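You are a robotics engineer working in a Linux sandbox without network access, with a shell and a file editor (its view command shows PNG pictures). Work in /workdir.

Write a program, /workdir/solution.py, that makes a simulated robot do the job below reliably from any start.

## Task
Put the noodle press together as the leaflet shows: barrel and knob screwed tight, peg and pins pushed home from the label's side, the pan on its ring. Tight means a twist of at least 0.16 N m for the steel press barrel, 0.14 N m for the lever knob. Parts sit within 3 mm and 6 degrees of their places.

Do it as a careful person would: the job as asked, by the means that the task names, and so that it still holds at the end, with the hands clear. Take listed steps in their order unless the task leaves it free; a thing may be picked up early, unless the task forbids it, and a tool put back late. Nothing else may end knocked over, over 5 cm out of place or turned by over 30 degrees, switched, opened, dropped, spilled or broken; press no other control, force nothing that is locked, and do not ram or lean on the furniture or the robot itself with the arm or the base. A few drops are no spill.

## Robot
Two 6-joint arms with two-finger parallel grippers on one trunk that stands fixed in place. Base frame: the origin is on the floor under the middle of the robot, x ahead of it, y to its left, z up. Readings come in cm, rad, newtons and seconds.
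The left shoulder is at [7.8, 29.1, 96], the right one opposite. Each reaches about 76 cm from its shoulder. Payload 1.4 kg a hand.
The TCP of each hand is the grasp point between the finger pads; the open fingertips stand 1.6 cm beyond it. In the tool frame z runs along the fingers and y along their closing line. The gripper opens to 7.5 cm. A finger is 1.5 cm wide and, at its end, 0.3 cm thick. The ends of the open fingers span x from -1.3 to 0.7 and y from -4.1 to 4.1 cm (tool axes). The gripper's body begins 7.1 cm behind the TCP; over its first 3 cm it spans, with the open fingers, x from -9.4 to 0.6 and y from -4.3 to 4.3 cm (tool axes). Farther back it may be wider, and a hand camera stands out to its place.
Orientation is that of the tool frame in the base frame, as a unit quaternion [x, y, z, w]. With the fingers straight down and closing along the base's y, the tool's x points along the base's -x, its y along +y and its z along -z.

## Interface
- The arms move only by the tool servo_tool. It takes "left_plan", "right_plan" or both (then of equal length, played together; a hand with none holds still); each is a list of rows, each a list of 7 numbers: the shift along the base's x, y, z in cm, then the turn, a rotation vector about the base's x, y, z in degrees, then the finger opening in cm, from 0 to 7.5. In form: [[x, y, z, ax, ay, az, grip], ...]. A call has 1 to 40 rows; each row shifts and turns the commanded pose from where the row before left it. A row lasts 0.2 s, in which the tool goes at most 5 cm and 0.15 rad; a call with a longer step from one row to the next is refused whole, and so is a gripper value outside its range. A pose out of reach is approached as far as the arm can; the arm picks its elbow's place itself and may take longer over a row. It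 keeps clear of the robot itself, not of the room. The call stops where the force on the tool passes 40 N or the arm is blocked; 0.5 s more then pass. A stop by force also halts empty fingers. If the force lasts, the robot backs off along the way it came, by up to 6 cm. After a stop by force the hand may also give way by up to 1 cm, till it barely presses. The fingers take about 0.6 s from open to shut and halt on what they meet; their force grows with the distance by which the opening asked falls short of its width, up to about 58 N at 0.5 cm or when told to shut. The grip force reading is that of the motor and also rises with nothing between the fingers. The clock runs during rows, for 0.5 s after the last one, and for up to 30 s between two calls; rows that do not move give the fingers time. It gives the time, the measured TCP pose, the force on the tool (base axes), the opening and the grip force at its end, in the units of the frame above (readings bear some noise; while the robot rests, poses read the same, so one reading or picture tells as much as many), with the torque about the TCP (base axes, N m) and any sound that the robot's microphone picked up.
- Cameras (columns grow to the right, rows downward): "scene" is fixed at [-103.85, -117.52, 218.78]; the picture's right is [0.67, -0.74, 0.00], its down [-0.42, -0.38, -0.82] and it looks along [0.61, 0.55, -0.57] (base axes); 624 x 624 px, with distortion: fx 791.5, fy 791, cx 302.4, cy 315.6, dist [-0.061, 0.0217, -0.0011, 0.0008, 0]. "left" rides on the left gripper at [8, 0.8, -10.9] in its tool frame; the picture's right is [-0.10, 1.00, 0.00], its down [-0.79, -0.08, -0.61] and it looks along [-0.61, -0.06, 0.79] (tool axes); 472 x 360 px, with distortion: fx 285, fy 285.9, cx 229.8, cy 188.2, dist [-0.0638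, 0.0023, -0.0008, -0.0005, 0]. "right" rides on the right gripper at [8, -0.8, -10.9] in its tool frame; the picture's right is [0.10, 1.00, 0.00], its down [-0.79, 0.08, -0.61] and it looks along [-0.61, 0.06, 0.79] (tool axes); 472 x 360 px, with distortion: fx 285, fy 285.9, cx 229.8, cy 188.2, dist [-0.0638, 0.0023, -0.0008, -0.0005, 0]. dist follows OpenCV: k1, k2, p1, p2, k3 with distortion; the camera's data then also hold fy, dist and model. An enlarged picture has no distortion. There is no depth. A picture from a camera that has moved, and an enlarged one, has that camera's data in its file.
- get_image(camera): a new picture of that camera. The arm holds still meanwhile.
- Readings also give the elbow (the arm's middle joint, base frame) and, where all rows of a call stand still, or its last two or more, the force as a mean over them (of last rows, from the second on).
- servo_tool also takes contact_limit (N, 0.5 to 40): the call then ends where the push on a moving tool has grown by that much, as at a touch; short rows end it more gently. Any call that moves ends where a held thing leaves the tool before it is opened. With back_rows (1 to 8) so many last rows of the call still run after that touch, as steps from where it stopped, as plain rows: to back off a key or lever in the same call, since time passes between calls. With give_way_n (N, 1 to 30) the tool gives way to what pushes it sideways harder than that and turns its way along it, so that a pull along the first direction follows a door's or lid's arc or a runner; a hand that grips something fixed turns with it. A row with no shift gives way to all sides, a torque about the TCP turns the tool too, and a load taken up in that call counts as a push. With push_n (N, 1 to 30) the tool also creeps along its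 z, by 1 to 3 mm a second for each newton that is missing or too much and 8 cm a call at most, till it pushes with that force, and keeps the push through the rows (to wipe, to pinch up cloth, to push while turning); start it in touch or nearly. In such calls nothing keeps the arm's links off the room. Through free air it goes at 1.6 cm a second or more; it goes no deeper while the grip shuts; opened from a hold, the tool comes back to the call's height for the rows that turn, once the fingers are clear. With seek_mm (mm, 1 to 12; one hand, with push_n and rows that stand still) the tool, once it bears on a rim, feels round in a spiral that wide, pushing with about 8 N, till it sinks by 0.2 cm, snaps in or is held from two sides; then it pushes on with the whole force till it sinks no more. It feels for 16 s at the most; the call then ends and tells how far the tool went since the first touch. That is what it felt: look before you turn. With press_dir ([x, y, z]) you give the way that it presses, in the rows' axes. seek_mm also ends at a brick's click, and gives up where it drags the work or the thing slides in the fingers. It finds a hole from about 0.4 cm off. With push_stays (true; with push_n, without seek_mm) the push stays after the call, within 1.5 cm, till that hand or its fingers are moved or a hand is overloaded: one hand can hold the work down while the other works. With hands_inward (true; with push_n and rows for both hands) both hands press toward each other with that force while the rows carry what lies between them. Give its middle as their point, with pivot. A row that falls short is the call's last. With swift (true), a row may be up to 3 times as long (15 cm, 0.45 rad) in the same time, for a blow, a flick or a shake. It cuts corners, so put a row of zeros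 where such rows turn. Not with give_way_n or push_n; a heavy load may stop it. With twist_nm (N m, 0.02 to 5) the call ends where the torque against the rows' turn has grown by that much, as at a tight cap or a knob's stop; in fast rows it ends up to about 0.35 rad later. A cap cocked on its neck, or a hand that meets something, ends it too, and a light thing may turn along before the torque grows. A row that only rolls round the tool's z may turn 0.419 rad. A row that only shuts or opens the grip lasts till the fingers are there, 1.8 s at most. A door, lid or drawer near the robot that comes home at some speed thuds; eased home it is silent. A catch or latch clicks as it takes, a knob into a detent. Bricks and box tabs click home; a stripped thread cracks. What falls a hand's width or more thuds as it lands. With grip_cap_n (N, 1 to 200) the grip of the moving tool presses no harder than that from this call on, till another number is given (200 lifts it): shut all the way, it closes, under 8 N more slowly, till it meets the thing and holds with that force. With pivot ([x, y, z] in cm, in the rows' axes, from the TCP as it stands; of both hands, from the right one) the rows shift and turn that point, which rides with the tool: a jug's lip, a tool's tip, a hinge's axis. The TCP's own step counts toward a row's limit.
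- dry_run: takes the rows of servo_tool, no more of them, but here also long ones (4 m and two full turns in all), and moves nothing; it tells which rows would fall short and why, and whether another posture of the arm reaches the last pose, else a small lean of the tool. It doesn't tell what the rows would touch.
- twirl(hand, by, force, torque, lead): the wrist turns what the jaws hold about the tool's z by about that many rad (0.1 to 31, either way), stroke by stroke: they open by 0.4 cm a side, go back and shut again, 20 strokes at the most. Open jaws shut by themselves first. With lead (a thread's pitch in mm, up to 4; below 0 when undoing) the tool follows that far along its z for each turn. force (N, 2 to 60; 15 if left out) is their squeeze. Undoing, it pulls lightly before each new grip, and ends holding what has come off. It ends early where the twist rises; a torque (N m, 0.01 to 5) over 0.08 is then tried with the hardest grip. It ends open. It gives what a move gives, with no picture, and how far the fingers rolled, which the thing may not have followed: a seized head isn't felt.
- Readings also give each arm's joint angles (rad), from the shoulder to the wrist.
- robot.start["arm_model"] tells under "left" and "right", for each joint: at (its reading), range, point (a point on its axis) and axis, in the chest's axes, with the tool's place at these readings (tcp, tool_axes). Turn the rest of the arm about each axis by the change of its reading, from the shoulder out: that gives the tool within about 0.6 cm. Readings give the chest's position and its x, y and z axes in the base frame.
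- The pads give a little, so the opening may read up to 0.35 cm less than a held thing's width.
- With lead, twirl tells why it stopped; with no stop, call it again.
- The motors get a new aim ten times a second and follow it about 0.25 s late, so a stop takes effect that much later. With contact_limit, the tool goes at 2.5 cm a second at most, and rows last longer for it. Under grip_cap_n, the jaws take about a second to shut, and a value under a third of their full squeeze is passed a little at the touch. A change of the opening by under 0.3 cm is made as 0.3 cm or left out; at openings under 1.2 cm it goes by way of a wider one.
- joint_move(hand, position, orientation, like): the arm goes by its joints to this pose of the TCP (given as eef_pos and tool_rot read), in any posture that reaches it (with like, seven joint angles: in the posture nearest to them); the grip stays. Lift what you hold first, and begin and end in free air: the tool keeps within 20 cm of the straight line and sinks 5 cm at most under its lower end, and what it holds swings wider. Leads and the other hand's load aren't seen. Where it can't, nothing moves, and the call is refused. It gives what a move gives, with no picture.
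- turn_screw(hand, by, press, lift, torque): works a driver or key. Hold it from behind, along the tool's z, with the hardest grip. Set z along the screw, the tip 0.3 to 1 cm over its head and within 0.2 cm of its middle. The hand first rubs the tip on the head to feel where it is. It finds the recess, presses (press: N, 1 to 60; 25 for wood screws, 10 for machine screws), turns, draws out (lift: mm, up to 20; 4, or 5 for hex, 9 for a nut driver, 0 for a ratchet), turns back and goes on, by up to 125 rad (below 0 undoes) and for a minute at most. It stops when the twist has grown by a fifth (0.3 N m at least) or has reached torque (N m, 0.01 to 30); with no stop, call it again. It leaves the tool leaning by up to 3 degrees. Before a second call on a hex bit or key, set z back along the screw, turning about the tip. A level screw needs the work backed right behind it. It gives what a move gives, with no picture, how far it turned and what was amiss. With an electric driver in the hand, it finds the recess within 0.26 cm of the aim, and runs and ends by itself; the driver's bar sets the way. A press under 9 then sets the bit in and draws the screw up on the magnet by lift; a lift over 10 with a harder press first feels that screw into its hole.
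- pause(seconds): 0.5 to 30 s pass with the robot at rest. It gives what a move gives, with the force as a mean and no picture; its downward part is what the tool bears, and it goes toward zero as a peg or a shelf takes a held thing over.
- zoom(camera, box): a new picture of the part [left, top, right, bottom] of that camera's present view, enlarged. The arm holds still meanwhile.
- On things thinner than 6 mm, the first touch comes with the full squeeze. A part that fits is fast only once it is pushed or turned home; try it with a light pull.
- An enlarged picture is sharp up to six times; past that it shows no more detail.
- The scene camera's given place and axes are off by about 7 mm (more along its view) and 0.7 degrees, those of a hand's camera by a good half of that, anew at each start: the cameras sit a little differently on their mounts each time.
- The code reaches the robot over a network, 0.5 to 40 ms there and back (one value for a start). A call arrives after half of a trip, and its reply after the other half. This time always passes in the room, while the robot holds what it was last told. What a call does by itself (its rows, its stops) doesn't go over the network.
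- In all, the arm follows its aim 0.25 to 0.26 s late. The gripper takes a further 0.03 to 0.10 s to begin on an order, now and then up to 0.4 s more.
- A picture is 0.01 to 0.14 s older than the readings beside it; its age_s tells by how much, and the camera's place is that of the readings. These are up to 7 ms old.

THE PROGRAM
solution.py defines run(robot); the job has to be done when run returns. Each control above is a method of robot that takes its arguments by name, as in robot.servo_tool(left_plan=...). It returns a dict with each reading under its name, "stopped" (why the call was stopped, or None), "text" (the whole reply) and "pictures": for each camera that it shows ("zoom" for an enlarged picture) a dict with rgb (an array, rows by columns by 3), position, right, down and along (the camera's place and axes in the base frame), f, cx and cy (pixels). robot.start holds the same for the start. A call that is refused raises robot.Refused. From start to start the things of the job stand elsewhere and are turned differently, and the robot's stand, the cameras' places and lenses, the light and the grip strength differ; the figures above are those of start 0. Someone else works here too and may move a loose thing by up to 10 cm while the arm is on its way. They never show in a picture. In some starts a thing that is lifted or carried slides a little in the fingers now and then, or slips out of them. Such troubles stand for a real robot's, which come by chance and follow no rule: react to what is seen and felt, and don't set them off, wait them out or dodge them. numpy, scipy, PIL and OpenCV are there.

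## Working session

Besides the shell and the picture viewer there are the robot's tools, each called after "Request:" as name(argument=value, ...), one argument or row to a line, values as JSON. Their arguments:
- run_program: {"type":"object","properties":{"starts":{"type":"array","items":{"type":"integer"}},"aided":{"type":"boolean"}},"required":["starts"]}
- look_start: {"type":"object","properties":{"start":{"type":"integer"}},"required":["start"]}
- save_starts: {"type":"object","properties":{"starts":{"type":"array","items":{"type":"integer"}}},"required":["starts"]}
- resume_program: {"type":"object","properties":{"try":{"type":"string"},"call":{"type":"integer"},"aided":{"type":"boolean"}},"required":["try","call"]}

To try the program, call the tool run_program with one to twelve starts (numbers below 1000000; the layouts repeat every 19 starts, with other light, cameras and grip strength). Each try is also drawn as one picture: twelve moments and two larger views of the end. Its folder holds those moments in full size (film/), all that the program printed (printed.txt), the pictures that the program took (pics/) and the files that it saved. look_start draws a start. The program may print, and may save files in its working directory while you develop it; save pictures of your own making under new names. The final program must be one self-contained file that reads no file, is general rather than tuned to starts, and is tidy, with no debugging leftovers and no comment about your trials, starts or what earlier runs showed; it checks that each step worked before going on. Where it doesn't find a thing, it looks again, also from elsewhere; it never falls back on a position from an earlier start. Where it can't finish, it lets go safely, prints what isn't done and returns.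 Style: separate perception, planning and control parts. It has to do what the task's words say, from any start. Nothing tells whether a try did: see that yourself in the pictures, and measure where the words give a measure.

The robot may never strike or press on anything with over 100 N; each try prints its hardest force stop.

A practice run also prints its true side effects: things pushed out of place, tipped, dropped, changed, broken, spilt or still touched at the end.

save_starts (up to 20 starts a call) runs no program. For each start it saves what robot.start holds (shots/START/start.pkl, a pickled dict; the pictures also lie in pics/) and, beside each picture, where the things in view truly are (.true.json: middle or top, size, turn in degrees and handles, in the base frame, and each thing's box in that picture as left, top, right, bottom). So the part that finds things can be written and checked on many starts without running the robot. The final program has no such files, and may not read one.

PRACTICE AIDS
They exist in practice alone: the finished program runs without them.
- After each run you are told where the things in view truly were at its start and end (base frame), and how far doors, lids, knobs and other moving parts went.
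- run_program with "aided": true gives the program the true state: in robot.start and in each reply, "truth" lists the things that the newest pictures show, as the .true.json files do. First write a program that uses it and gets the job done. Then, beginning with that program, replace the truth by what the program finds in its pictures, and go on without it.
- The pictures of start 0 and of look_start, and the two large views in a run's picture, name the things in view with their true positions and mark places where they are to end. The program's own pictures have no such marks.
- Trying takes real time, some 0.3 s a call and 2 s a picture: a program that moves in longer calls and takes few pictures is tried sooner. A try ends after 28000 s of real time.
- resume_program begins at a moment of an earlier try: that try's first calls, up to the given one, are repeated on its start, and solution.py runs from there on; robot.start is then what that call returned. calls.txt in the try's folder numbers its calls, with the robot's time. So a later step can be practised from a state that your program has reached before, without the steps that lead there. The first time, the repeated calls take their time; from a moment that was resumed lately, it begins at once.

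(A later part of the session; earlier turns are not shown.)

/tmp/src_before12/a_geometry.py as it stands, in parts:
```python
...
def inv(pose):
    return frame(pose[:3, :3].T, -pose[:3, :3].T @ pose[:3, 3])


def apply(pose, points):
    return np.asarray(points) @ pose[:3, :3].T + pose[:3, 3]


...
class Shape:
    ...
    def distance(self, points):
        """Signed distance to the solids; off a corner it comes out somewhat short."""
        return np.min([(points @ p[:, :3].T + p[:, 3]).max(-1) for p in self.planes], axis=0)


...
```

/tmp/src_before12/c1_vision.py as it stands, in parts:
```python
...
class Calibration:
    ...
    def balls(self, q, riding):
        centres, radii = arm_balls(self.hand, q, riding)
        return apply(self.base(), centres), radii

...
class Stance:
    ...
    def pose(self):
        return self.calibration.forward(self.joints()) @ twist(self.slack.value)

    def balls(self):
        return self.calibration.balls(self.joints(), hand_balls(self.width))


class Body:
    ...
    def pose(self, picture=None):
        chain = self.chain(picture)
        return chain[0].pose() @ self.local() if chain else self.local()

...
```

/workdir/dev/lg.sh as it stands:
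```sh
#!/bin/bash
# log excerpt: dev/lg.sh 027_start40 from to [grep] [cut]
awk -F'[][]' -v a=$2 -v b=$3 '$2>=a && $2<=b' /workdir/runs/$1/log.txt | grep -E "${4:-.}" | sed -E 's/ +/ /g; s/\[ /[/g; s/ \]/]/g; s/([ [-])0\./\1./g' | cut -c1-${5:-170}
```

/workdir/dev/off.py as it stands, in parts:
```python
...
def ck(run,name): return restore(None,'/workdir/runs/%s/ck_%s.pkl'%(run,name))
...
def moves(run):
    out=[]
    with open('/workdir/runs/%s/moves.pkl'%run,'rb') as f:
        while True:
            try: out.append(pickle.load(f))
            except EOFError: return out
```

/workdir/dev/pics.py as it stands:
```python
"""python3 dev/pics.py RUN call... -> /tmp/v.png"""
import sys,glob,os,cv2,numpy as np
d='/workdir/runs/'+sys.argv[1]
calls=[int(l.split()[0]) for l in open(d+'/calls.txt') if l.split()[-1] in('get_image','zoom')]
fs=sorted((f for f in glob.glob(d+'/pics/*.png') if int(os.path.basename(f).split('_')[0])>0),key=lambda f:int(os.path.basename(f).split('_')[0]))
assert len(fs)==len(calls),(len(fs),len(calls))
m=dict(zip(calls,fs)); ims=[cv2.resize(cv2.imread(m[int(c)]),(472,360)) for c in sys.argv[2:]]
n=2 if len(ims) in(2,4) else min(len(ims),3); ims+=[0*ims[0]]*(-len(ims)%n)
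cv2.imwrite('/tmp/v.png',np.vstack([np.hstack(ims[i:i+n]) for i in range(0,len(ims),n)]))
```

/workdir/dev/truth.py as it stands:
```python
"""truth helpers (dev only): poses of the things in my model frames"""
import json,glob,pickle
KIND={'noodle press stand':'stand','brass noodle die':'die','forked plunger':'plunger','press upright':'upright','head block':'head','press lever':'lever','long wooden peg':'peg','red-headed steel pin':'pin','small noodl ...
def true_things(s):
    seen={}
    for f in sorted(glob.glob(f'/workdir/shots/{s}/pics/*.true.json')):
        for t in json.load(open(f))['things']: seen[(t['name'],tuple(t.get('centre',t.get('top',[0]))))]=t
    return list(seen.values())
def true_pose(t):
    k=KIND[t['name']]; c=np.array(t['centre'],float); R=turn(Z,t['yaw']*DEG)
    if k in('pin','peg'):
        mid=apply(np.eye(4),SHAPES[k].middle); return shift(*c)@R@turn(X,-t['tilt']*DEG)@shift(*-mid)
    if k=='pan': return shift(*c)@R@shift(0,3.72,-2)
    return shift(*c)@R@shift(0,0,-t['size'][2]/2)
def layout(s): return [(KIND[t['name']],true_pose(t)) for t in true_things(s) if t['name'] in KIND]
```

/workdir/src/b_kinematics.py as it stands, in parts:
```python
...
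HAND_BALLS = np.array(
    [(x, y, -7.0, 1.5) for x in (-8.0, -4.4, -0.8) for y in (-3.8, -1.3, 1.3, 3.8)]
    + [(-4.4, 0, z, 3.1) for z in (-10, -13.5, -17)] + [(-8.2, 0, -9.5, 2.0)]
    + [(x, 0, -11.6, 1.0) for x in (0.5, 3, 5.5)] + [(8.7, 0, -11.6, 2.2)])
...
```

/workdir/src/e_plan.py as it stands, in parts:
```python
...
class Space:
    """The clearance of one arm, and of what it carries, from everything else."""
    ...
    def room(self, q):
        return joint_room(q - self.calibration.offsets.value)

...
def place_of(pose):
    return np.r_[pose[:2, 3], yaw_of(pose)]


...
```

View /workdir/runs/039_start71/film.png

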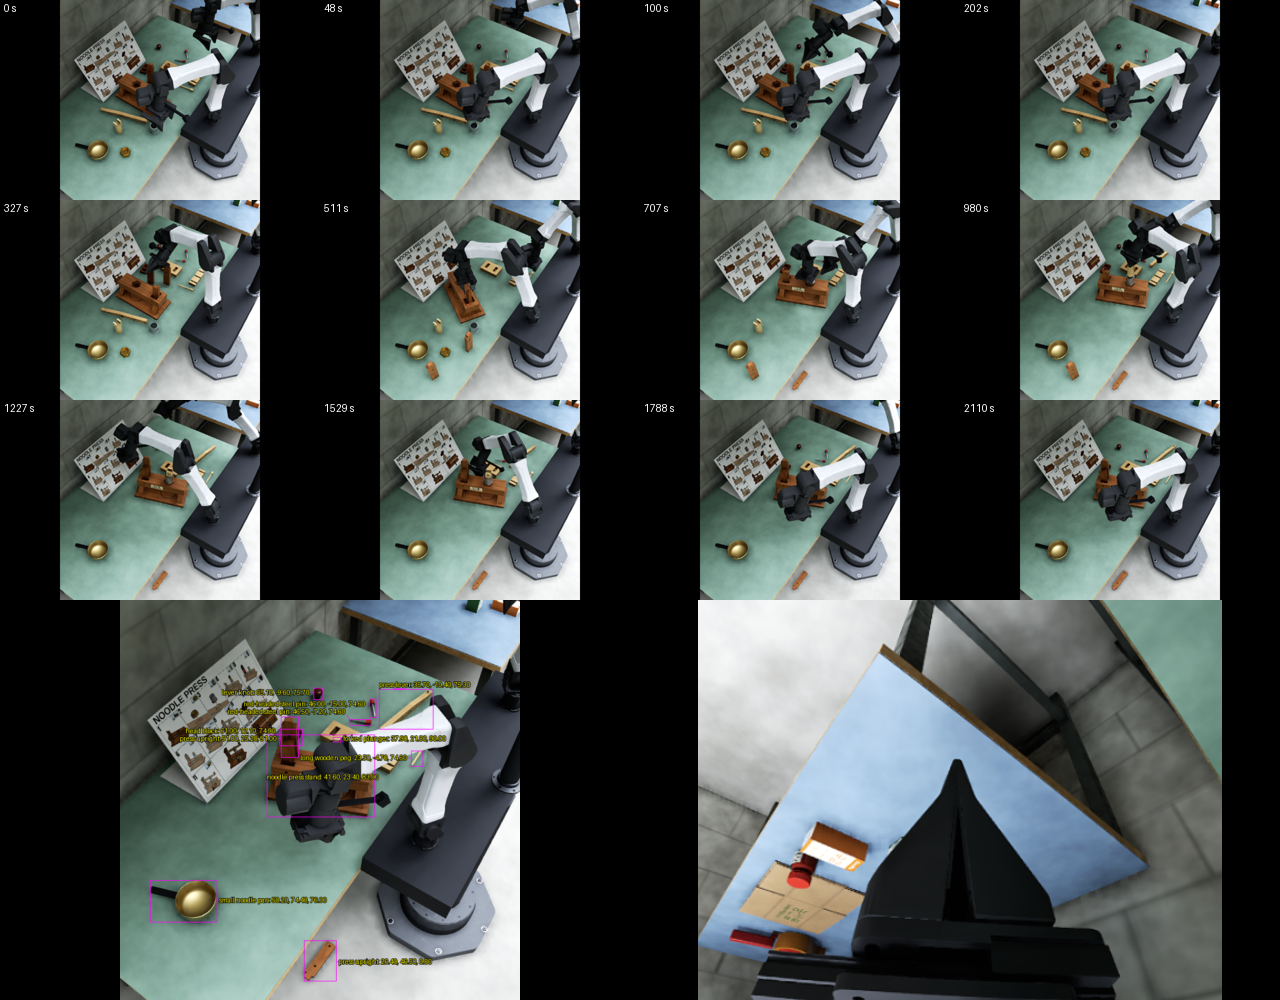

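```bash
cd /workdir && bash dev/lg.sh 039_start71 189 345 '' 170 | grep -v "measure\|feel\|push\|set_aim" | head -50; bash dev/lg.sh 039_start71 585 595 '' 170; cat src/d_room.py
```

```text
[189] found [('pin', array([47.64, -16.21, .66]), np.float64(1.0)), ('barrel', array([31.26, 46.36, -.06]), np.float64(1.0))]
[189] GIVEN UP ['leaflet']
[189] route [48.53 32.9 -.] 33 ['lever', 'upright', 'upright', 'peg']
[189] relay lever left [36. -19. -1.74] 5.5 .0
[191] refind lever .83 241 [.05 .01 .04 -.]
[194] grip lever left 1.74 [-.1 .06 -.1 -. . .]
[199] hold lever .81 .18 [.13 .04 -.08 -.01 -. .] down [.5 -. .87]
[205] refind lever .83 241 [.01 -.24 .07 .]
[205] route [48.53 32.9 -.] 32 ['upright', 'upright', 'peg']
[205] relay upright left [33. 78.5 1.19] 3.01 .0
[207] refind upright .8 242 [.04 -.05 .04 -.01]
[210] grip upright left 1.55 [-.02 -.01 .04 . -. .01]
[214] hold upright .81 .16 [.02 -.01 .1 . -.01 .01] down [.49 . .87]
[221] refind upright .83 238 [-.95 .43 .01 .05]
[221] route [48.53 32.9 -.] 33 ['upright', 'peg']
[221] relay upright left [27. 57.5 -1.63] 3.02 .0
[224] refind upright .84 250 [-.03 -.02 .02 .]
[227] grip upright left 1.55 [-.11 -.03 -.01 . . .]
[230] hold upright .84 .26 [-.05 -.01 -.08 . -.01 .] down [.33 -. .94]
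[236] refind upright .84 244 [-.02 -.23 .02 -.03]
[236] route [48.53 32.9 -.] 32 ['peg']
[236] relay peg right [24.12 -7.29 .04] 7.04 .0
[239] refind peg .79 107 [-.09 .1 -.05 -.]
[243] grip peg right 1.46 [-.06 -.01 -.06 -.01 . -.01]
[246] hold peg .83 .63 [-.3 .02 .14 -. .05 -.] down [-.05 -. 1.]
[252] refind peg .68 104 [-.07 -.25 -.05 .]
[252] route [48.53 32.9 -.] 32 []
[254] refind stand .69 273 [-.13 . -.02 -.]
[257] grip stand left 1.8 [-.12 -.02 .02 -. . -.]
[259] drag lag [.18 -.22 .07 . -.01 -.07] 2.08 .68 [.78 1.04 .1 . .01 .12]
[263] refind stand .65 270 [-.05 -.8 -.01 -.11]
[263] route [48.15 32.82 -.57] 26 []
[265] refind stand .66 265 [-.03 .05 . -.]
[268] grip stand left 1.8 [-.03 . .01 . . -.]
[270] drag lag [.36 -.04 .03 -. -.01 -.06] 2.01 .71 [.91 .55 .07 . . .1]
[272] drag lag [.15 -.27 .12 -.01 -.01 -.05] 2.17 .74 [.79 .03 .1 .01 . .08]
[276] refind stand .68 267 [-.86 -.61 .03 -.14]
[276] route [45.8 29.86 -1.46] 18 []
[279] refind stand .79 312 [-.02 .05 .01 -.]
[283] grip stand left 1.8 [-.09 .01 -. .01 .01 -.]
[285] drag lag [-1.02 -.47 .12 -.01 .03 -.07] 2.01 .73 [.32 -.51 .15 -. . .09]
[289] refind stand .78 311 [-1.18 -.13 .01 -.11]
[289] route [43.59 28.36 -1.88] 12 []
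[291] refind stand .79 309 [-.02 . .01 -.]
[294] grip stand left 1.8 [-.02 .03 .08 -. -. -.]
[296] drag lag [-.85 -.46 .18 -.02 .03 -.05] 1.8 .75 [-.48 -.36 .19 -. .01 .]
[298] drag lag [-.72 .17 .22 -.01 .03 -.03] 1.8 .76 [-.35 -.16 .07 -. -. .01]
[300] drag lag [.18 .1 -. -.01 -. .01] 1.8 .78 [.02 .05 .08 . -. -.01]
[304] refind stand .79 306 [.28 -.01 .03 -.]
[304] CHECKPOINT stand real 472 s
[585] measure [(0.77, 985), (0.69, 1148)] stand [-.06 -.07 .1 . -. .] part [.01 -. -.01 . -. -.01] slack [-.03 -.08 .02 . -. -.] guides [. . .]
[585] inspect first upright .69 [-.01 -.01 -.01] [.05 -.12 -.37]
[585] CHECKPOINT first upright real 1000 s
[587] set_aim right [-13. -23. 18. 10. 5. 12.] [-11. -20. 18. 10. 5. 7.]
[589] !! [] stopped in row 6 (left hand): the held thing left the tool; the commanded pose is now the measured one
[589] TROUBLE stopped in row 6 (left hand): the held thing left the tool; the commanded pose is now the measured one
[591] set_aim left [-. -. -1. -. 1. -.] [-. -1. -3. 1. 1. 1.]
[593] refind upright .0 259 [. . . .]
[593] refind upright .0 241 [. . . .]
[593] refind upright .21 245 [-2.37 2.38 -.06 -.32]
[593] TROUBLE the upright is not where it was
[594] search ['upright'] 3


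# ======================================================================================
# Perception 3: what is believed about the bench
# ======================================================================================

FIXTURES = ("leaflet", "block", "rest")
INVENTORY = ("leaflet", "pan", "lever", "block", "rest", "upright", "upright", "plunger", "head", "die", "knob",
             "peg", "pin", "pin", "barrel")

# The space that things may fill as long as their places are not known.
UNSEEN = (Shape().box(0, 100, -100, 100, 60, 95.5, edges=False).box(64, 100, -100, 100, 60, 103, edges=False)
          .box(74, 100, -100, 100, 60, 180, edges=False))
WALL = Shape().box(0, 30, -120, 120, 60, 200, edges=False)
REACH_AREA = np.array([(x, y) for x in np.arange(15, 80, 2.5) for y in np.arange(-60, 86, 2.5)])


class Room:
    """The things whose places are known, and the kinds of those that are missing."""

    def __init__(self):
        self.bodies, self.seated, self.stand = [], {}, None
        self.missing, self.last_seen = list(INVENTORY), []
        self.obstacles, self.top = [], True
        self.bench = self.off_bench = np.zeros((0, 2))

    def loose(self):
        return [b for b in self.bodies if b.carrier is None and b is not self.stand and b.kind not in FIXTURES]

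    def solids(self, but=()):
        """Shapes, poses and extra berths of all that stands still."""
        found = list(self.obstacles)
        for body in self.bodies:
            if body not in but and (body.carrier is None or body.carrier is self.stand):
                free = body.carrier is None and body is not self.stand
                found.append((body.shape, body.pose(), free * (0.6 if body.kind == "upright" else 0.2)))
        return found

    def map_bench(self, top):
        """Take over the cells of the bench's top; a wall may stand behind its far edge."""
        cells = np.argwhere(np.ones(CELLS, bool)[::3, ::3]) * 3
        inside, rim = (cv2.morphologyEx(top.astype(np.uint8), op, np.ones((7, 7)))[tuple(cells.T)] > 0
                       for op in (cv2.MORPH_ERODE, cv2.MORPH_GRADIENT))
        self.top, self.bench, self.off_bench = top, CORNER + CELL * cells[inside], CORNER + CELL * cells[rim]
        self.obstacles = [(WALL, shift(self.bench[:, 0].max(), 0, 0), 0.0)]

    def lose(self, body):
        self.last_seen.append(body.middle())
        self.missing.append(body.kind)
        if body is not self.stand:
            self.bodies.remove(body)

    def check(self, pictures):
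        """Give up the belief in things on the bench whose places show the bare bench."""
        for body in [b for b in self.bodies if b.carrier is None and b.kind not in self.missing]:
            shares = np.array([colour_agreement(p, body, self.bodies) for p in pictures])
            if shares[:, 2].sum() > 150 and shares[:, 2] @ (shares[:, 1] - shares[:, 0]) > 0.15 * shares[:, 2].sum():
                stand_on_bench(body, body.pose(), on_top(0.5, 3))
                if fit([p for p, share in zip(pictures, shares) if share[2] > 30], [body], self.bodies)[body][0] < 0.42:
                    self.lose(body)

    def seek(self, pictures, upset):
        """Look for the missing things and give those found. Upset ones may lie on any side, also on the stand's base."""
        if "stand" in self.missing:
            others = [b for b in self.bodies if b.carrier is None and b is not self.stand]
            found = Finder(pictures, others, self.top).find("stand", [np.eye(4)], 3)
            if found is None:
                return []
            stand_on_bench(self.stand, found.pose(), on_top(0.3, 2))
            self.missing.remove("stand")
        finder, known = Finder(pictures, self.bodies, self.top), len(self.bodies)
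        for kind in sorted(self.missing, key=INVENTORY.index):
            rests = [moved(rest, height * Z) for height in (0.0, 1.6) for rest in rest_poses(kind)]
            found = finder.find(kind, rests, lean=2.5) if upset and kind not in FIXTURES else finder.find(kind, rests[:1])
            if found is not None:
                finder.accept(found)
                self.bodies.append(found)
                self.missing.remove(kind)
        if not self.missing:
            self.last_seen = []
        return self.bodies[known:]
```

```bash
cd /workdir && bash dev/lg.sh 039_start71 304 312 '' 200; sed -n '304,313p' runs/039_start71/calls.txt | cut -c1-200; cat dev/off.py | head -40; cat dev/hooks.py | head -80
```

```text
[304] refind stand .79 306 [.28 -.01 .03 -.]
[304] CHECKPOINT stand real 472 s
[304] fetch die left 2.31 [.17 .3 -.94] eye 50
[306] refind die .63 262 [-.28 .15 .05 -.39]
[308] !! ['heard: thud, thud'] None
[310] grip die left 4.77 [.02 .05 .01 . . -.]
[311] line up die .8
304 562.7 s get_image
305 568.1 s servo_tool
306 568.1 s get_image
307 570.3 s servo_tool
308 571.8 s servo_tool
309 572.8 s servo_tool
310 574.4 s servo_tool
311 576.1 s servo_tool
312 582.2 s servo_tool
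313 583.2 s servo_tool
"""offline: exec the sources + hooks; ck(path) restores a checkpoint"""
import glob as _g
for _f in sorted(_g.glob('/workdir/src/*.py')): exec(compile(open(_f).read(),_f,'exec'))
exec(open('/workdir/dev/hooks.py').read()); DEV['log']='/dev/stdout'; Rig.play=_play; fit=_fit
def ck(run,name): return restore(None,'/workdir/runs/%s/ck_%s.pkl'%(run,name))
def plan_map(job,extra=(),k=7):
    """top view: x up, y left"""
    im=np.full((90*k,150*k,3),255,np.uint8); P=lambda p:np.round(np.c_[(90-p[:,1])*k,(100-p[:,0])*k]).astype(np.int32)
    for p in P(job.room.off_bench): cv2.circle(im,tuple(p),1,(150,150,150),-1)
    for b in job.room.bodies:
        for h in b.shape.hulls: cv2.polylines(im,[cv2.convexHull(P(apply(b.pose(),h)))],True,(0,0,200) if b.kind in FIXTURES else (0,0,0))
    for pl in extra: cv2.polylines(im,[P(apply(on_bench(*pl),at_height(oblong(-15,15,-7.5,7.5),0)))],True,(0,160,0))
    return im
def moves(run):
    out=[]
    with open('/workdir/runs/%s/moves.pkl'%run,'rb') as f:
        while True:
            try: out.append(pickle.load(f))
            except EOFError: return out
# ---- dev hooks
import pickle, time, json, traceback, os
np.set_printoptions(precision=2, suppress=True, linewidth=200)
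exec(open('/workdir/dev/truth.py').read())
DEV=dict(n=0,calls=0,t0=time.time(),truth={})
def say(*w):
    with open(DEV.get('log','log.txt'),'a') as f: print('[%d]'%DEV['calls'],*[(round(x,2) if isinstance(x,float) else x) for x in w],file=f)
def draw(pic,bodies,im=None,col=(0,255,255),k=1,others=None):
    im=cv2.resize(pic.rgb,None,fx=k,fy=k,interpolation=cv2.INTER_CUBIC) if im is None else im
    for b in bodies:
        v=pic.view_of(b); P,n=outline(pic,b.shape,v,[o for o in (others or bodies) if o is not b],300)
        for u in pic.project(apply(v,P)): cv2.circle(im,tuple(np.round(((u+.5)*k-.5)*16).astype(int)),8,col,-1,cv2.LINE_AA,4)
    return im
_fit=fit
def sheet(pictures,targets,bodies):
    ims=[cv2.resize(draw(p,targets,others=bodies),(472,360)) for p in pictures[:4]]
    if len(ims)==3: ims.append(0*ims[0])
    return np.hstack(ims) if len(ims)<3 else np.vstack([np.hstack(ims[:2]),np.hstack(ims[2:])])
def fit(pictures,targets,bodies,*a,**k):
    r=_fit(pictures,targets,bodies,*a,**k)
    if not pictures or __import__('sys')._getframe(1).f_code.co_name in('find','fit_held'): return r
    cv2.imwrite('fit_%04d_%s.jpg'%(DEV['calls'],targets[-1].kind),sheet(pictures,targets,bodies)[...,::-1],[1,90])
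    return r
class Spy:
    def __init__(s,robot): s._r=robot; s.start=robot.start; s.Refused=robot.Refused
    def __getattr__(s,name):
        f=getattr(s._r,name)
        def g(**k):
            DEV['calls']+=1; r=f(**k); DEV['last']=r; DEV['time']=r.get('time',DEV.get('time',0))
            snd=[l for l in r['text'].split('\n') if any(w in l.lower() for w in('sound','heard','microph','reach'))]
            if snd or r.get('stopped'): say('!!',snd,r.get('stopped'))
            return r
        return g
def truth_room(job,things,noise=1.0):
    rng=np.random.default_rng(0); room=job.room; room.bodies.clear(); room.missing=[]
    for t in things:
        if t['name'] not in KIND: continue
        b=Body(KIND[t['name']],np.eye(4),np.ones(6)); stand_on_bench(b,moved(true_pose(t),noise*np.r_[rng.normal(size=2)*.2,0]),on_top(.3,2)); room.bodies.append(b)
        if b.kind=='stand': room.stand=b
    g=np.array([(x,y) for x in np.arange(10,90,1.5) for y in np.arange(-60,90,1.5)]); ins=(g[:,0]>21)&(g[:,0]<73)&(g[:,1]>-42)&(g[:,1]<72)
    room.bench,room.off_bench=g[ins],g[~ins]
class _P(pickle.Pickler):
    def persistent_id(s,o):
        if isinstance(o,Spy): return 'robot'
        if isinstance(o,type) and o.__name__ in globals() and globals()[o.__name__] is o and o.__module__==Job.__module__: return 'class:'+o.__name__
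        for k,v in SHAPES.items():
            if o is v: return 'shape:'+k
    def reducer_override(s,o):
        if type(o).__module__==Job.__module__ and not isinstance(o,type): return object.__new__,(type(o),),({**o.__dict__,'_tones':None,'_paints':None} if isinstance(o,Picture) else o.__dict__)
        return NotImplemented
def checkpoint(job,name):
    job.planner.known_grasps={}
    with open('ck_%s.pkl'%name.replace(' ','_'),'wb') as f: _P(f).dump((DEV['calls'],job))
    say('CHECKPOINT',name,'real %.0f s'%(time.time()-DEV['t0']))
def restore(robot,path):
    class U(pickle.Unpickler):
        def persistent_load(s,p): return robot if p=='robot' else globals()[p[6:]] if p[0]=='c' else SHAPES[p[6:]]
    DEV['calls'],job=U(open(path,'rb')).load(); return job
def snap(job,name,cams=('left','right')):
    ims=[job.rig.picture(c) for c in cams]
    cv2.imwrite('snap_%04d_%s.jpg'%(DEV['calls'],name.replace(' ','_')),np.hstack([p.rgb for p in ims])[...,::-1],[1,92])
def in_stand(job,v): return job.room.stand.pose()[:3,:3].T@v
def log_push(job,arm,goal,inward,depths,tip=np.zeros(3)):
    for d in depths:
        job.rig.glide(arm,moved(goal,d*inward),pace=0.4,free=False)
        e=pose_error(goal,arm.tool(),tip); say('aim %+.1f'%d,'at',in_stand(job,e[:3]),'deg',in_stand(job,e[3:])/DEG,'F',in_stand(job,arm.force),'w',arm.width)

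_play=Rig.play
def _logged(s,aims,*a,**k):
    pre={m:(m.aim.copy(),m.read.copy(),m.bias.copy(),m.friction.copy()) for m in aims}
    try: return _play(s,aims,*a,**k)
    finally:
        with open('moves.pkl','ab') as f:
            for m,(a0,r0,b,fr) in pre.items(): pickle.dump(dict(call=DEV['calls'],hand=m.hand,who=[x.name for x in traceback.extract_stack()[-5:-1]],aim0=a0,read0=r0,aims=np.array(aims[m]),read=m.read.copy(),bias=b,friction=fr,pressing=m.pressing.copy(),held=m.held and m.held.kind,force=m.force,torque=m.torque,width=m.width),f)
Rig.play=_logged

def auto_restore(robot):
    """the newest checkpoint whose arms stand as robot.start has them"""
    for f in sorted(glob.glob('/workdir/runs/*/ck_*.pkl'),reverse=True):
        if f.split('/')[3]<'017': break
```

```bash
cd /workdir && cat > /tmp/a1.py <<'EOF'
exec(open('/workdir/dev/off.py').read())
job=ck('039_start71','stand'); arm=job.arms['left']
ups=[b for b in job.room.bodies if b.kind=='upright']
for b in ups: print(place_of(b.pose()))
for m in moves('039_start71'):
    if 303<=m['call']<=312:
        q=np.vstack([m['read0'],m['aims'],m['read']])+arm.calibration.offsets.value
        sp=Space(arm,[(ups[0].shape,b.pose(),0) for b in ups],None,m['width'])
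        c,r=arm.calibration.balls(q,sp.riding)
        d=np.min([b.shape.distance(apply(inv(b.pose()),c.reshape(-1,3))).reshape(c.shape[:2])-r for b in ups],0)
        print(m['call'],m['hand'],m['who'],d.min(1).round(1),d.argmin(1)[-1],len(sp.riding), c[-1,d.argmin(1)[-1]], m['force'])
print(HAND_BALLS)
EOF
python3 /tmp/a1.py; python3 dev/pics.py 039_start71 236 306; ls runs/039_start71/film
```

```text
[32.04 78.91  1.24]
[27.02 57.3  -1.66]
303 left ['drag', 'let_go', 'glide', 'follow'] [21.6 22.  22.1 21.9 21.6 21.4 21.2 21.5] 51 64 [ 49.46  30.58 104.73] [-0.2  0.3 -3.3]
305 left ['begin_way', 'go', 'travel', 'follow'] [20.7 20.7 19.5 18.6 18.3 18.7 19.  17.7 16.7 15.6 14.9 14.  12.1  9.8  8.2  6.9  5.4  4.1  3.3  3.2  2.4  2.1  1.7  1.9] 63 64 [32.13 52.65 90.08] [ 1.4 -0.5  3.2]
307 left ['grip', 'close_on', 'glide', 'follow'] [ 1.9  0.8 -0.  -0.9 -1.3 -2.1 -2.6 -2.4] 63 64 [28.11 56.13 87.48] [-2.6 -4.3  0.5]
308 left ['grip', 'close_on', 'glide', 'follow'] [-2.4 -2.4 -2.3 -2.3 -2.2 -2.3] 63 64 [28.27 56.72 85.05] [-4.5 -5.7  1.2]
309 left ['grip', 'close_on', 'settle', 'follow'] [-2.3 -1.8 -2.2] 63 64 [28.39 56.74 85.06] [-2.8 -5.9  0.9]
310 left ['pick', 'grip', 'close_on', 'set_grip'] [-2.2 -1.8 -2.1] 63 64 [28.41 56.73 85.06] [-2.82 -3.68  0.89]
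311 left ['fetch', 'pick', 'glide', 'follow'] [-2.1 -1.6 -1.6 -1.7 -1.7 -1.8 -2.1] 63 64 [28.5  56.82 88.5 ] [ 0.9 -0.5 -4.8]
312 left ['begin_way', 'go', 'travel', 'follow'] [-2.1 -1.2 -0.2  1.2  2.4  3.8  5.9  8.1  9.8 10.7 11.5 11.7 11.7 12.5 13.7 15.1 16.3 17.5 19.4 20.1 20.5 20.9 21.8 22.6 22.6 22.7 22.7 22.7] 76 64 [ 7.57 29.63 95.97] [0.7 1.4 1.1]
[[ -8.   -3.8  -7.    1.5]
 [ -8.   -1.3  -7.    1.5]
 [ -8.    1.3  -7.    1.5]
 [ -8.    3.8  -7.    1.5]
 [ -4.4  -3.8  -7.    1.5]
 [ -4.4  -1.3  -7.    1.5]
 [ -4.4   1.3  -7.    1.5]
 [ -4.4   3.8  -7.    1.5]
 [ -0.8  -3.8  -7.    1.5]
 [ -0.8  -1.3  -7.    1.5]
 [ -0.8   1.3  -7.    1.5]
 [ -0.8   3.8  -7.    1.5]
 [ -4.4   0.  -10.    3.1]
 [ -4.4   0.  -13.5   3.1]
 [ -4.4   0.  -17.    3.1]
 [ -8.2   0.   -9.5   2. ]
 [  0.5   0.  -11.6   1. ]
 [  3.    0.  -11.6   1. ]
 [  5.5   0.  -11.6   1. ]
 [  8.7   0.  -11.6   2.2]]
00_0s.png
01_48s.png
02_100s.png
03_202s.png
04_327s.png
05_511s.png
06_707s.png
07_980s.png
08_1227s.png
09_1529s.png
10_1788s.png
11_2110s.png
```

View /tmp/v.png

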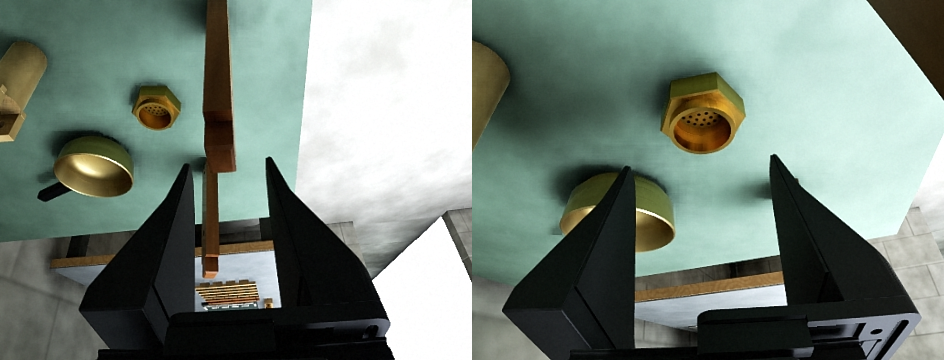

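```bash
cd /workdir && bash dev/lg.sh 039_start71 436 490 'stroke|!!|TROU|centre|range' 130; bash dev/lg.sh 039_start73 280 335 'stroke|!!|TROU|centre|range' 130
```

```text
[436] stroke at [-.11 .04 .22] roll 2.655 F [3.9 -.3 2.9] T [-.05 -.17 .1] w 4.46
[437] stroke at [-. .02 .17] roll 3.988 F [5.1 -1.1 2.1] T [.02 .08 .07] w 4.46
[443] stroke at [.05 -.12 .27] roll -.069 F [-4.3 . 3.2] T [-.16 -.07 .11] w 4.53
[444] stroke at [.04 -.12 .26] roll -.031 F [-4.7 -1.7 2.1] T [-.09 -.16 .08] w 4.53
[445] stroke at [.04 -.11 .26] roll .010 F [-5.7 -1.1 2.5] T [-.15 -.16 .12] w 4.53
[446] stroke at [-.11 -.07 .24] roll 1.330 F [-5.5 1.2 1.9] T [.02 -.17 .08] w 4.53
[447] !! [] stopped in row 24 (left hand): the torque grew by the amount asked; the commanded pose is now the measured one
[448] stroke at [-.18 .04 .13] roll 2.439 F [5.2 -.3 3.9] T [.12 .06 .12] w 4.53
[449] stroke at [-.18 .03 .14] roll 2.455 F [6. -.5 4.3] T [.07 .24 .36] w 4.53
[450] stroke at [-.18 .03 .12] roll 2.486 F [3.1 .6 2.6] T [.02 -.14 .38] w 4.53
[451] !! [] stopped in row 26 (left hand): the held thing left the tool; the commanded pose is now the measured one
[452] stroke at [-.81 -2.18 -.23] roll 3.757 F [1.4 -7.3 3.9] T [-.05 .04 .07] w .0
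[456] TROUBLE the fingers walk off
[470] range -.1 4.0 1.23
[471] stroke at [.05 -.01 .08] roll .027 F [-5.2 .7 2.] T [-.12 .09 .25] w 4.53
[472] stroke at [.04 -.02 .08] roll .031 F [-4.2 -1.9 2.8] T [.23 .04 .6] w 4.53
[482] stroke at [.02 -.02 .3] roll 1.236 F [-4.9 2.1 .7] T [-.01 .04 .29] w 4.5
[483] stroke at [.01 -.04 .29] roll 1.270 F [-5.5 1.6 .8] T [-.06 -.03 .24] w 4.5
[484] stroke at [.08 -.04 .29] roll 1.314 F [-5.9 1.7 .5] T [-.04 .07 .26] w 4.43
[485] stroke at [.04 -.04 .29] roll 1.326 F [-6.7 1.6 1.8] T [-.1 -.29 .42] w 4.43
[486] to centre [.02 -.04 .28]
[486] centred [.02 -.04 .28] [-.07 -.2 .12]
[280] stroke at [.09 -.02 .27] roll 1.123 F [-4. 1.6 2.2] T [.19 .11 .07] w 4.54
[281] stroke at [.05 -.1 .22] roll 2.462 F [6.5 -2.3 3.3] T [-.06 .13 .1] w 4.54
[282] stroke at [.01 -.15 .17] roll 3.791 F [4.3 -3.7 2.9] T [-.08 .09 .09] w 4.54
[288] stroke at [.02 .07 .4] roll -.279 F [-4.4 1. 3.] T [-.04 -.14 .12] w 4.5
[289] stroke at [.06 .09 .36] roll -.231 F [-4.8 .7 1.9] T [.02 -.15 .09] w 4.5
[290] stroke at [.07 .09 .36] roll -.193 F [-5.7 .2 3.5] T [.06 -.14 .15] w 4.5
[291] stroke at [.22 .01 .32] roll 1.122 F [-4.1 2.1 3.1] T [.03 .02 .08] w 4.5
[292] !! [] stopped in row 28 (left hand): the torque grew by the amount asked; the commanded pose is now the measured one
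[293] stroke at [.17 -.21 .31] roll 2.423 F [-1.2 .8 .6] T [-.1 .05 .25] w 4.5
[294] stroke at [.16 -.2 .29] roll 2.451 F [5.1 -1.9 7.2] T [-.17 .03 .38] w 4.5
[295] stroke at [.14 -.19 .25] roll 2.488 F [6.2 -2. 3.8] T [-.07 .09 .33] w 4.49
[296] !! [] stopped in row 20 (left hand): the held thing left the tool; the commanded pose is now the measured one
[297] stroke at [-.86 -2.07 -.39] roll 3.479 F [3.6 -6.9 1.7] T [-.1 .09 .03] w .0
[301] TROUBLE the fingers walk off
[315] range -.3 3.8 1.03
[316] stroke at [.01 .04 .05] roll .027 F [-3.9 1.1 2.] T [-.06 .18 .2] w 4.45
[317] stroke at [.04 .05 .06] roll .039 F [-8. . .9] T [-.21 -.47 .63] w 4.45
[327] stroke at [-.01 .01 .51] roll 1.039 F [-4.1 .5 1.5] T [.01 .05 .2] w 4.42
[328] stroke at [.03 -.01 .51] roll 1.042 F [-6.6 2. .3] T [-.08 -.13 .54] w 4.42
[329] to centre [.03 .02 .51]
[329] centred [.03 .02 .51] [-.05 -.16 .09]
```

```bash
cd /workdir && cat src/c2_finder.py
```

```text
# ======================================================================================
# Perception 2: finding things anywhere on the bench by their colour and outline
# ======================================================================================

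CELL, CORNER, CELLS = 0.5, np.array([12.0, -64.0]), np.array([176, 312])
PAINTS = {"stand": ["brown"], "upright": ["brown"], "head": ["red"], "knob": ["red"], "barrel": ["steel"],
          "leaflet": ["grey"], "pin": ["red", "steel"], "pan": ["yellow", "steel"]}

# The directions in a part that can point down when it lies still, the usual one first.
DOWNS = {
    "die": [-Z, Z, Y],
    "barrel": [-Z, Z, (1, 0, 0.055)],
    "plunger": [-Z, X, Y, X + Y, X - Y, Z],
    "upright": [-Z, Y, X],
    "lever": [-Z, Y, -Y, (0.1, 0, 1), (-0.01, 0, 1)],
    "head": [-Z, X, Y],
    "knob": [-Z, X, (1, 0, -0.44), (0.75, 0, 1), Z],
    "pan": [-Z, Z],
    "pin": [(0, 0.079, -1), -Y],
    "peg": [(0, 0.05, -1), -Y],
}
GROOVES = [turn(Z, angle) @ shift(x, -2.5, 1.6) for x in (-5, 0, 5) for angle in (0, np.pi)]
PERIODS = {"die": 60, "barrel": 1, "knob": 1, "plunger": 180, "upright": 180, "head": 180, "rest": 180, "block": 180,
           "stand": 180}


def resting(kind, down):
    """The pose of a thing on a top at z = 0 with one of its directions pointing down."""
    down = np.array(down, float)
    axis = np.cross(down, -Z)
    pose = turn(axis / norm(axis) if norm(axis) else X, np.arccos(-down[2] / norm(down)))
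    lowest = apply(pose, np.vstack(SHAPES[kind].hulls))[:, 2].min()
    return shift(0, 0, -lowest * (norm(down + Z) > 0)) @ pose


def rest_poses(kind):
    return [resting(kind, down) for down in DOWNS.get(kind, [-Z])]


def on_top(shift_spread, turn_spread, lean=0.1):
    """Spread of a thing that lies on the bench, about a level pivot."""
    return spread6((shift_spread, shift_spread, 0.02 + lean / 10), (lean, lean, turn_spread))


def stand_on_bench(body, pose, spread):
    pivot = shift(*apply(pose, body.shape.middle)[:2], BENCH)
    body.put(pivot, spread, inv(pivot) @ pose)


def colour_agreement(picture, body, others):
    """The shares of a body's visible silhouette that have its paint and the bench's, and its pixels."""
    mask = picture.silhouette(body.shape, picture.view_of(body))
    if mask.any():
        eye = picture.pose()[:3, 3]
        mask &= picture.open_view([b for b in others if b is not body and
                                   norm(b.middle() - eye) - b.shape.radius < norm(body.middle() - eye)], 0)
    paints, count = picture.paints(), mask.sum()
    own = sum(paints[p][mask].sum() for p in set(PAINTS.get(body.kind, ["yellow"])))
    bare = np.maximum(paints["green"][mask] - 2.0 * paints["steel"][mask], 0).sum()
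    return own / 255 / max(count, 1), bare / 255 / max(count, 1), count


class Finder:
    """Searches a set of pictures for things that the known bodies do not account for."""

    def __init__(self, pictures, known, allowed=True):
        self.pictures, self.known, self.allowed = pictures, list(known), allowed
        self.open = [p.open_view(known) for p in pictures]
        for picture, mask in zip(pictures, self.open):
            v, u = np.indices(mask.shape)
            rays = np.dstack([(np.dstack([u, v]) - picture.centre) / picture.focal, np.ones(mask.shape)])
            mask &= rays @ picture.pose()[2, :3] < -0.3 * norm(rays)

    def accept(self, body):
        self.known.append(body)
        for picture, mask in zip(self.pictures, self.open):
            mask &= ~picture.silhouette(body.shape, picture.view_of(body), 2)

    def votes(self, paints, heights):
        """For cells at some heights over the bench: the share of views with each paint, and their number."""
        sums = np.zeros((len(heights), *CELLS, 4), np.float32)
        for picture, mask in zip(self.pictures, self.open):
            layers = np.dstack([picture.paints()[p] for p in (paints * 3)[:3]] + [np.full(mask.shape, 255, np.uint8)])
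            layers *= mask[..., None]
            camera = picture.intrinsics() @ inv(picture.pose())[:3]
            for total, height in zip(sums, heights):
                cells = np.array([[0, CELL, CORNER[0]], [CELL, 0, CORNER[1]], [0, 0, BENCH + height], [0, 0, 1]])
                total += cv2.warpPerspective(layers, camera @ cells, tuple(int(n) for n in CELLS[::-1]),
                                             flags=cv2.INTER_LINEAR | cv2.WARP_INVERSE_MAP)
        views = sums[..., 3] / 255
        return {p: sums[..., i] / 255 / (views + 0.3) for i, p in enumerate(paints)}, views

    def bench(self):
        """The cells of the bench's top."""
        shares, views = self.votes(["green"], [0.0])
        green = ((shares["green"][0] > 0.45) & (views[0] > 0.9)).astype(np.uint8)
        _, labels, stats, _ = cv2.connectedComponentsWithStats(cv2.morphologyEx(green, cv2.MORPH_OPEN, np.ones((5, 5))))
        large = 1 + np.flatnonzero(stats[1:, cv2.CC_STAT_AREA] > 0.15 * stats[1:, cv2.CC_STAT_AREA].max(initial=0))
        cells = cv2.findNonZero(np.isin(labels, large).astype(np.uint8))
        return green > 0 if cells is None else cv2.fillConvexPoly(green * 0, cv2.convexHull(cells), 1) > 0

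    def candidates(self, kind, rest, count):
        """The poses, of a thing that lies in a given way, which the colours speak for most."""
        shape, random = SHAPES[kind], np.random.default_rng(0)
        rest = shift(*-apply(rest, shape.middle)[:2], 0) @ rest
        corners = apply(rest, np.vstack(shape.hulls))
        low, high = corners.min(0) - (2, 2, 0), corners.max(0) + (2, 2, 0)
        large = kind in ("stand", "leaflet")
        high[2], samples = (1.0, 200) if large else (high[2], 70)
        step = 0.5 if high[2] - low[2] < 3 else 1.0
        heights = np.arange(low[2] + step / 2 + 0.1, high[2], step)
        points = random.uniform(low, high, (8000, 3))
        level = random.integers(len(heights), size=len(points))
        points[:, 2] = heights[level]
        local = apply(inv(rest), points)
        depths = np.array([(local @ p[:, :3].T + p[:, 3]).max(-1) for p in shape.planes])
        paints = list(dict.fromkeys(PAINTS.get(kind, ["yellow"])))
        shares, _ = self.votes(paints + ["green"], heights)
        groups = [(np.flatnonzero((depths[i::len(paints)] < -0.08).any(0))[:samples],
                   1.5 * shares[p] if p == "steel" else shares[p] - 1.2 * shares["green"], 1 / (1 + i))
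                  for i, p in enumerate(paints)]
        shell = np.flatnonzero(np.abs(depths.min(0) - 1.3) < 0.6)[:samples]
        groups.append((shell, 0.5 * shares["green"] - shares[paints[0]], 0.4 + 0.4 * len(paints)))
        cells = np.argwhere((cv2.dilate(groups[0][1].max(0), np.ones((13, 13) if kind == "pin" else (5, 5))) > 0.3) & self.allowed)
        cells = cells[(cells % (2 if large else 1) == 0).all(1)]
        period = PERIODS.get(kind, 360) if abs(rest[2, 2]) > 0.9 else 360
        yaws = np.linspace(0, period * DEG, int(period * DEG * min(shape.radius, 12) / 0.7) + 1, endpoint=False)
        if kind == "leaflet":
            yaws = yaws[np.sin(yaws) < -0.8]
        scores = np.zeros((len(yaws), len(cells)), np.float32)
        for chosen, field, weight in groups:
            field = np.pad(field, ((0, 0), (60, 60), (60, 60)))
            starts, strides = (cells + 60) @ (field.shape[2], 1), np.array([field.shape[2], 1])
            for score, yaw in zip(scores, yaws):
                offsets = np.round(apply(turn(Z, yaw), points[chosen])[:, :2] / CELL).astype(int) @ strides
                score += weight * field.ravel()[starts + (offsets + level[chosen] * field[0].size)[:, None]].mean(0)
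        found = []
        least = max(0.05, 0.6 * scores.max(initial=0) - 0.05)
        while len(found) < count and scores.max(initial=0) > least:
            k, i = np.unravel_index(scores.argmax(), scores.shape)
            found.append((float(scores[k, i]), on_bench(*(CORNER + CELL * cells[i]), yaws[k]) @ rest))
            alike = np.abs(wrap(yaws - yaws[k], period * DEG)) < 0.6
            scores[np.ix_(alike, norm(cells - cells[i]) * CELL < 1.5 + shape.radius / 4)] = 0
        return found

    def is_borne(self, body):
        """Whether a body rests on the bench or on a known thing."""
        under = apply(body.pose(), body.shape.skin) - 0.6 * Z
        return under[:, 2].min() < BENCH or any(b.shape.distance(apply(inv(b.pose()), under)).min() < 0 for b in self.known)

    def best_pictures(self, body, count):
        sizes = [(p.silhouette(body.shape, p.view_of(body)) & mask).sum() for p, mask in zip(self.pictures, self.open)]
        return [self.pictures[i] for i in np.argsort(sizes)[::-1][:count] if sizes[i] > 60]

    def find(self, kind, rests, count=4, lean=0.1):
        """The best-fitting body of a kind, or None."""
        candidates = [(colour + 0.25 * (rest is rests[0]), pose) for rest in rests
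                      for colour, pose in self.candidates(kind, rest, count if rest is rests[0] else 2)]
        if kind in ("pin", "peg"):
            candidates += [(0.85, b.pose() @ groove) for b in self.known if b.kind == "rest" for groove in GROOVES]
        if kind == "die":
            candidates = [(colour, pose @ turn(Z, a * DEG)) for colour, pose in candidates for a in (0, 20, 40)]
        if kind == "stand":
            candidates = [(colour, pose @ end) for colour, pose in candidates for end in turns(Z, 2)]
        best, best_score = None, 0.0
        for colour, pose in candidates:
            body = Body(kind, np.eye(4), np.ones(6))
            angle = 10 if kind == "die" else np.clip(40 / body.shape.radius, 3, 8)
            stand_on_bench(body, pose, on_top(0.5 + body.shape.radius / 25, angle, lean))
            if not self.is_borne(body):
                continue
            pictures = self.best_pictures(body, 5)
            quality, edges = fit(pictures, [body], self.known)[body]
            shares = np.array([colour_agreement(p, body, self.known) for p in pictures]).reshape(-1, 3)
            paint, green = shares[:, 2] @ shares[:, :2] / max(shares[:, 2].sum(), 1)
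            score = quality + 0.4 * (paint - green) + 0.2 * colour
            if quality > 0.4 and edges > 30 and paint > 0.3 and score > best_score:
                best, best_score = body, score
        return best


HELD_SPREAD = spread6((0.3, 0.06, 0.35), (0.8, 3.5, 0.8))


def fit_held(pictures, body, bodies):
    """Fit a part in the fingers, which may have slid down or swung; gives the fit's quality."""
    body.loosen(HELD_SPREAD)
    held, down = body.pivot @ body.rest, -body.carrier.tool()[2, :3] * (1, 0, 1)
    droop = np.copysign(DEG, np.cross(apply(held, body.shape.middle), down)[1])
    guesses = [(d, 0) for d in (0, 0.8, 1.6, 2.4, 3.2)] + [*itertools.product((0, 0.8), (10, 20, 32)), (0, -8), (0, -18)]
    tries = []
    for slide, angle in guesses:
        body.put(np.eye(4), HELD_SPREAD, turn(Y, droop * angle) @ moved(held, slide * down), body.carrier)
        quality, count = fit(pictures, [body], bodies)[body]
        tries.append((quality * count / (count + 15) + 0.04 * (not tries), quality, body.local()))
    _, quality, best = max(tries, key=lambda t: t[0])
    body.put(np.eye(4), HELD_SPREAD, best, body.carrier)
    return quality


def rough_stands(pictures):
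    """Poses of the stand by its colour alone, which needs no calibration, and each one end for end."""
    return [pose @ end for _, pose in Finder(pictures, []).candidates("stand", np.eye(4), 2) for end in turns(Z, 2)]


def adjust(pictures, bodies, inflate=2.0):
    """Fit bodies, arms and cameras to the pictures; gives the matches, picture by picture."""
    adjustment = Adjustment([b.error for b in bodies] + [u for p in pictures for u in p.unknowns])
    matches = []
    for picture in pictures:
        match = adjustment.match(picture, bodies[0], bodies, 1.5 if matches else 1.0)
        if match.quality > 0.45:
            matches.append(match)
            adjustment.solve(matches, rounds=1)
    for widen in (3.0, 2.0):
        matches = [adjustment.match(p, b, bodies, widen) for p in pictures for b in bodies]
        adjustment.solve([m for m in matches if m.quality > 0.45])
    return matches


def calibrate(pictures, guesses):
    """Calibrate the arms and cameras on pictures of the stand; gives the stand and each picture's agreement."""
    unknowns, tries = [u for p in pictures for u in p.unknowns], []
    for first, guess in itertools.product((0, 2), guesses):
        for unknown in unknowns:
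            unknown.value = 0 * unknown.value
        stand = Body("stand", guess, on_top(2.0, 6.0))
        matches = adjust(pictures[first:] + pictures[:first], [stand])
        agreement = np.array([m.agreement() if m.count else 0.0 for m in matches])
        tries.append((agreement.mean(), stand, agreement, [u.value for u in unknowns]))
        if agreement.min() > 0.48 and agreement.mean() > 0.62:
            break
    _, stand, agreement, values = max(tries, key=lambda t: t[0])
    for unknown, value in zip(unknowns, values):
        unknown.value = value
    return stand, agreement
```

```bash
cd /workdir && ls runs/039_start71/pics | head -5; ls runs/039_start71/pics | wc -l; cat dev/pics.py; cat runs/039_start71/pics/$(ls runs/039_start71/pics | grep json | sed -n 5p) | head -c 700; echo; grep -n "class Picture" -A42 src/c1_vision.py; grep -n "class Stance" -A18 src/c1_vision.py; grep -n "leaflet" src/a_geometry.py -A4; cat dev/exp1.py
```

```text
000_left.json
000_left.png
000_right.json
000_right.png
000_scene.json
724
"""python3 dev/pics.py RUN call... -> /tmp/v.png"""
import sys,glob,os,cv2,numpy as np
d='/workdir/runs/'+sys.argv[1]
calls=[int(l.split()[0]) for l in open(d+'/calls.txt') if l.split()[-1] in('get_image','zoom')]
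fs=sorted((f for f in glob.glob(d+'/pics/*.png') if int(os.path.basename(f).split('_')[0])>0),key=lambda f:int(os.path.basename(f).split('_')[0]))
assert len(fs)==len(calls),(len(fs),len(calls))
m=dict(zip(calls,fs)); ims=[cv2.resize(cv2.imread(m[int(c)]),(472,360)) for c in sys.argv[2:]]
n=2 if len(ims) in(2,4) else min(len(ims),3); ims+=[0*ims[0]]*(-len(ims)%n)
cv2.imwrite('/tmp/v.png',np.vstack([np.hstack(ims[i:i+n]) for i in range(0,len(ims),n)]))
{"position": [27.52, 59.86, 117.52], "right": [0.8031, 0.413, 0.4295], "down": [0.4097, -0.9061, 0.1053], "along": [0.4326, 0.0914, -0.8969], "f": 285.0, "cx": 229.8, "cy": 188.2, "fy": 285.9, "dist": [-0.0638, 0.0023, -0.0008, -0.0005, 0], "model": "radial", "age_s": 0.051}
124:class Picture:
125-    """A pinhole picture, with the arms' stances at its moment."""
126-
127-    def __init__(self, data, camera, stances, mount, tool_read=None):
128-        self.camera, self.stances, self.mount = camera, stances, mount
129-        self.focal = np.array([data["f"], data.get("fy") or data["f"]], float)
130-        self.centre = np.array([data["cx"], data["cy"]], float)
131-        self.rgb = np.ascontiguousarray(data["rgb"][..., :3])
132-        self.enlarged = data.get("dist") is None
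133-        if not self.enlarged:
134-            self.rgb = cv2.undistort(self.rgb, self.intrinsics(), np.array(data["dist"], float))
135-        self.size = np.array(self.rgb.shape[1::-1])
136-        self.given = camera_pose(data)
137-        self.stance = stances.get(camera)
138-        self.unknowns = [mount]
139-        if self.stance:
140-            self.given = inv(tool_read) @ self.given
141-            self.unknowns += self.stance.unknowns
142-            self.gripper = gripper_shape(self.stance.width)
143-        self._tones = self._paints = None
144-
145-    def intrinsics(self):
146-        return np.array([[self.focal[0], 0, self.centre[0]], [0, self.focal[1], self.centre[1]], [0, 0, 1]])
147-
148-    def pose(self):
149-        mounted = self.given @ twist(self.mount.value)
150-        return self.stance.pose() @ mounted if self.stance else mounted
151-
152-    def view_of(self, body):
153-        return inv(self.pose()) @ body.pose(self)
154-
155-    def project(self, points):
156-        return points[..., :2] / np.maximum(points[..., 2:], 1e-3) * self.focal + self.centre
157-
158-    def tones(self):
159-        """Brightness and two colour differences; colour counts more, as shadows leave it alone."""
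160-        if self._tones is None:
161-            mix = np.array([[0.33, 0.34, 0.33], [1.1, -1.1, 0], [-0.35, -0.35, 0.7]], np.float32)
162-            self._tones = cv2.GaussianBlur(cv2.transform(self.rgb.astype(np.float32), mix), (0, 0), 0.8)
163-        return self._tones
164-
165-    def paints(self):
166-        """How much each pixel looks like each paint, judged against the bench's green."""
52:class Stance:
53-    """An arm as it stands at one moment."""
54-
55-    def __init__(self, calibration, read, strain, width):
56-        self.calibration, self.hand, self.width = calibration, calibration.hand, width
57-        self.bent = calibration.true_joints(read, strain) - calibration.offsets.value
58-        self.slack = Unknown(spread6(0.05, 0.1))
59-        self.unknowns = [calibration.offsets, calibration.footing, self.slack]
60-
61-    def joints(self):
62-        return self.bent + self.calibration.offsets.value
63-
64-    def pose(self):
65-        return self.calibration.forward(self.joints()) @ twist(self.slack.value)
66-
67-    def balls(self):
68-        return self.calibration.balls(self.joints(), hand_balls(self.width))
69-
70-
303:    "leaflet": (Shape().prism([(-9.65, 0), (9.65, 0), (3.75, 26.5)], -21, 21, axis=0, edges=False)
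304-                .loop([(-21, -9.65, 0), (21, -9.65, 0), (21, 3.75, 26.5), (-21, 3.75, 26.5)])),
305-}
def run(robot):
    robot=Spy(robot); job=None
    try:
        if robot.start['time']>0: job=auto_restore(robot); upgrade(job)
        else:
            job=Job(robot); job.persist(job.take_stock)
            say([(b.kind,place_of(b.pose()).round(2)) for b in job.room.bodies],job.room.missing)
            checkpoint(job,'cal')
        if not job.room.seated: job.persist(job.place_stand); checkpoint(job,'stand')
        for step in STEPS[len(job.done):]: job.persist(job.install,step); checkpoint(job,step.name)
    except Exception as e: say(traceback.format_exc()); print(repr(e))
    try:
        if len(job.done)==12: last_look(job)
        job.stand_back()
    except Exception as e: say(traceback.format_exc()); print(repr(e))
    print('END',DEV['calls'],len(job.done))
def last_look(job):
    arm=job.arms['left']; job.park(job.arms['right']); arm.grip=0.0
    job.go(arm,job.planner.view(arm,apply(job.room.stand.pose(),[(2,-4,12),(4,-5,4),(15,0,22)]),(42,55),[job.room.stand.pose()[:3,0],Z],lowest=15)); snap(job,'end',['left'])
def upgrade(job):
    if not hasattr(job,'done'): job.done=[s for s in STEPS if s.name in job.room.seated]
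    job.planner.unrest=0.0
    if not hasattr(job,'sights'):
        job.sights,job.focus,job.fast=[],None,False
    for a in job.arms.values():
        if not hasattr(a,'doubt'): a.doubt=2.0; a.bias=np.zeros(6)
```

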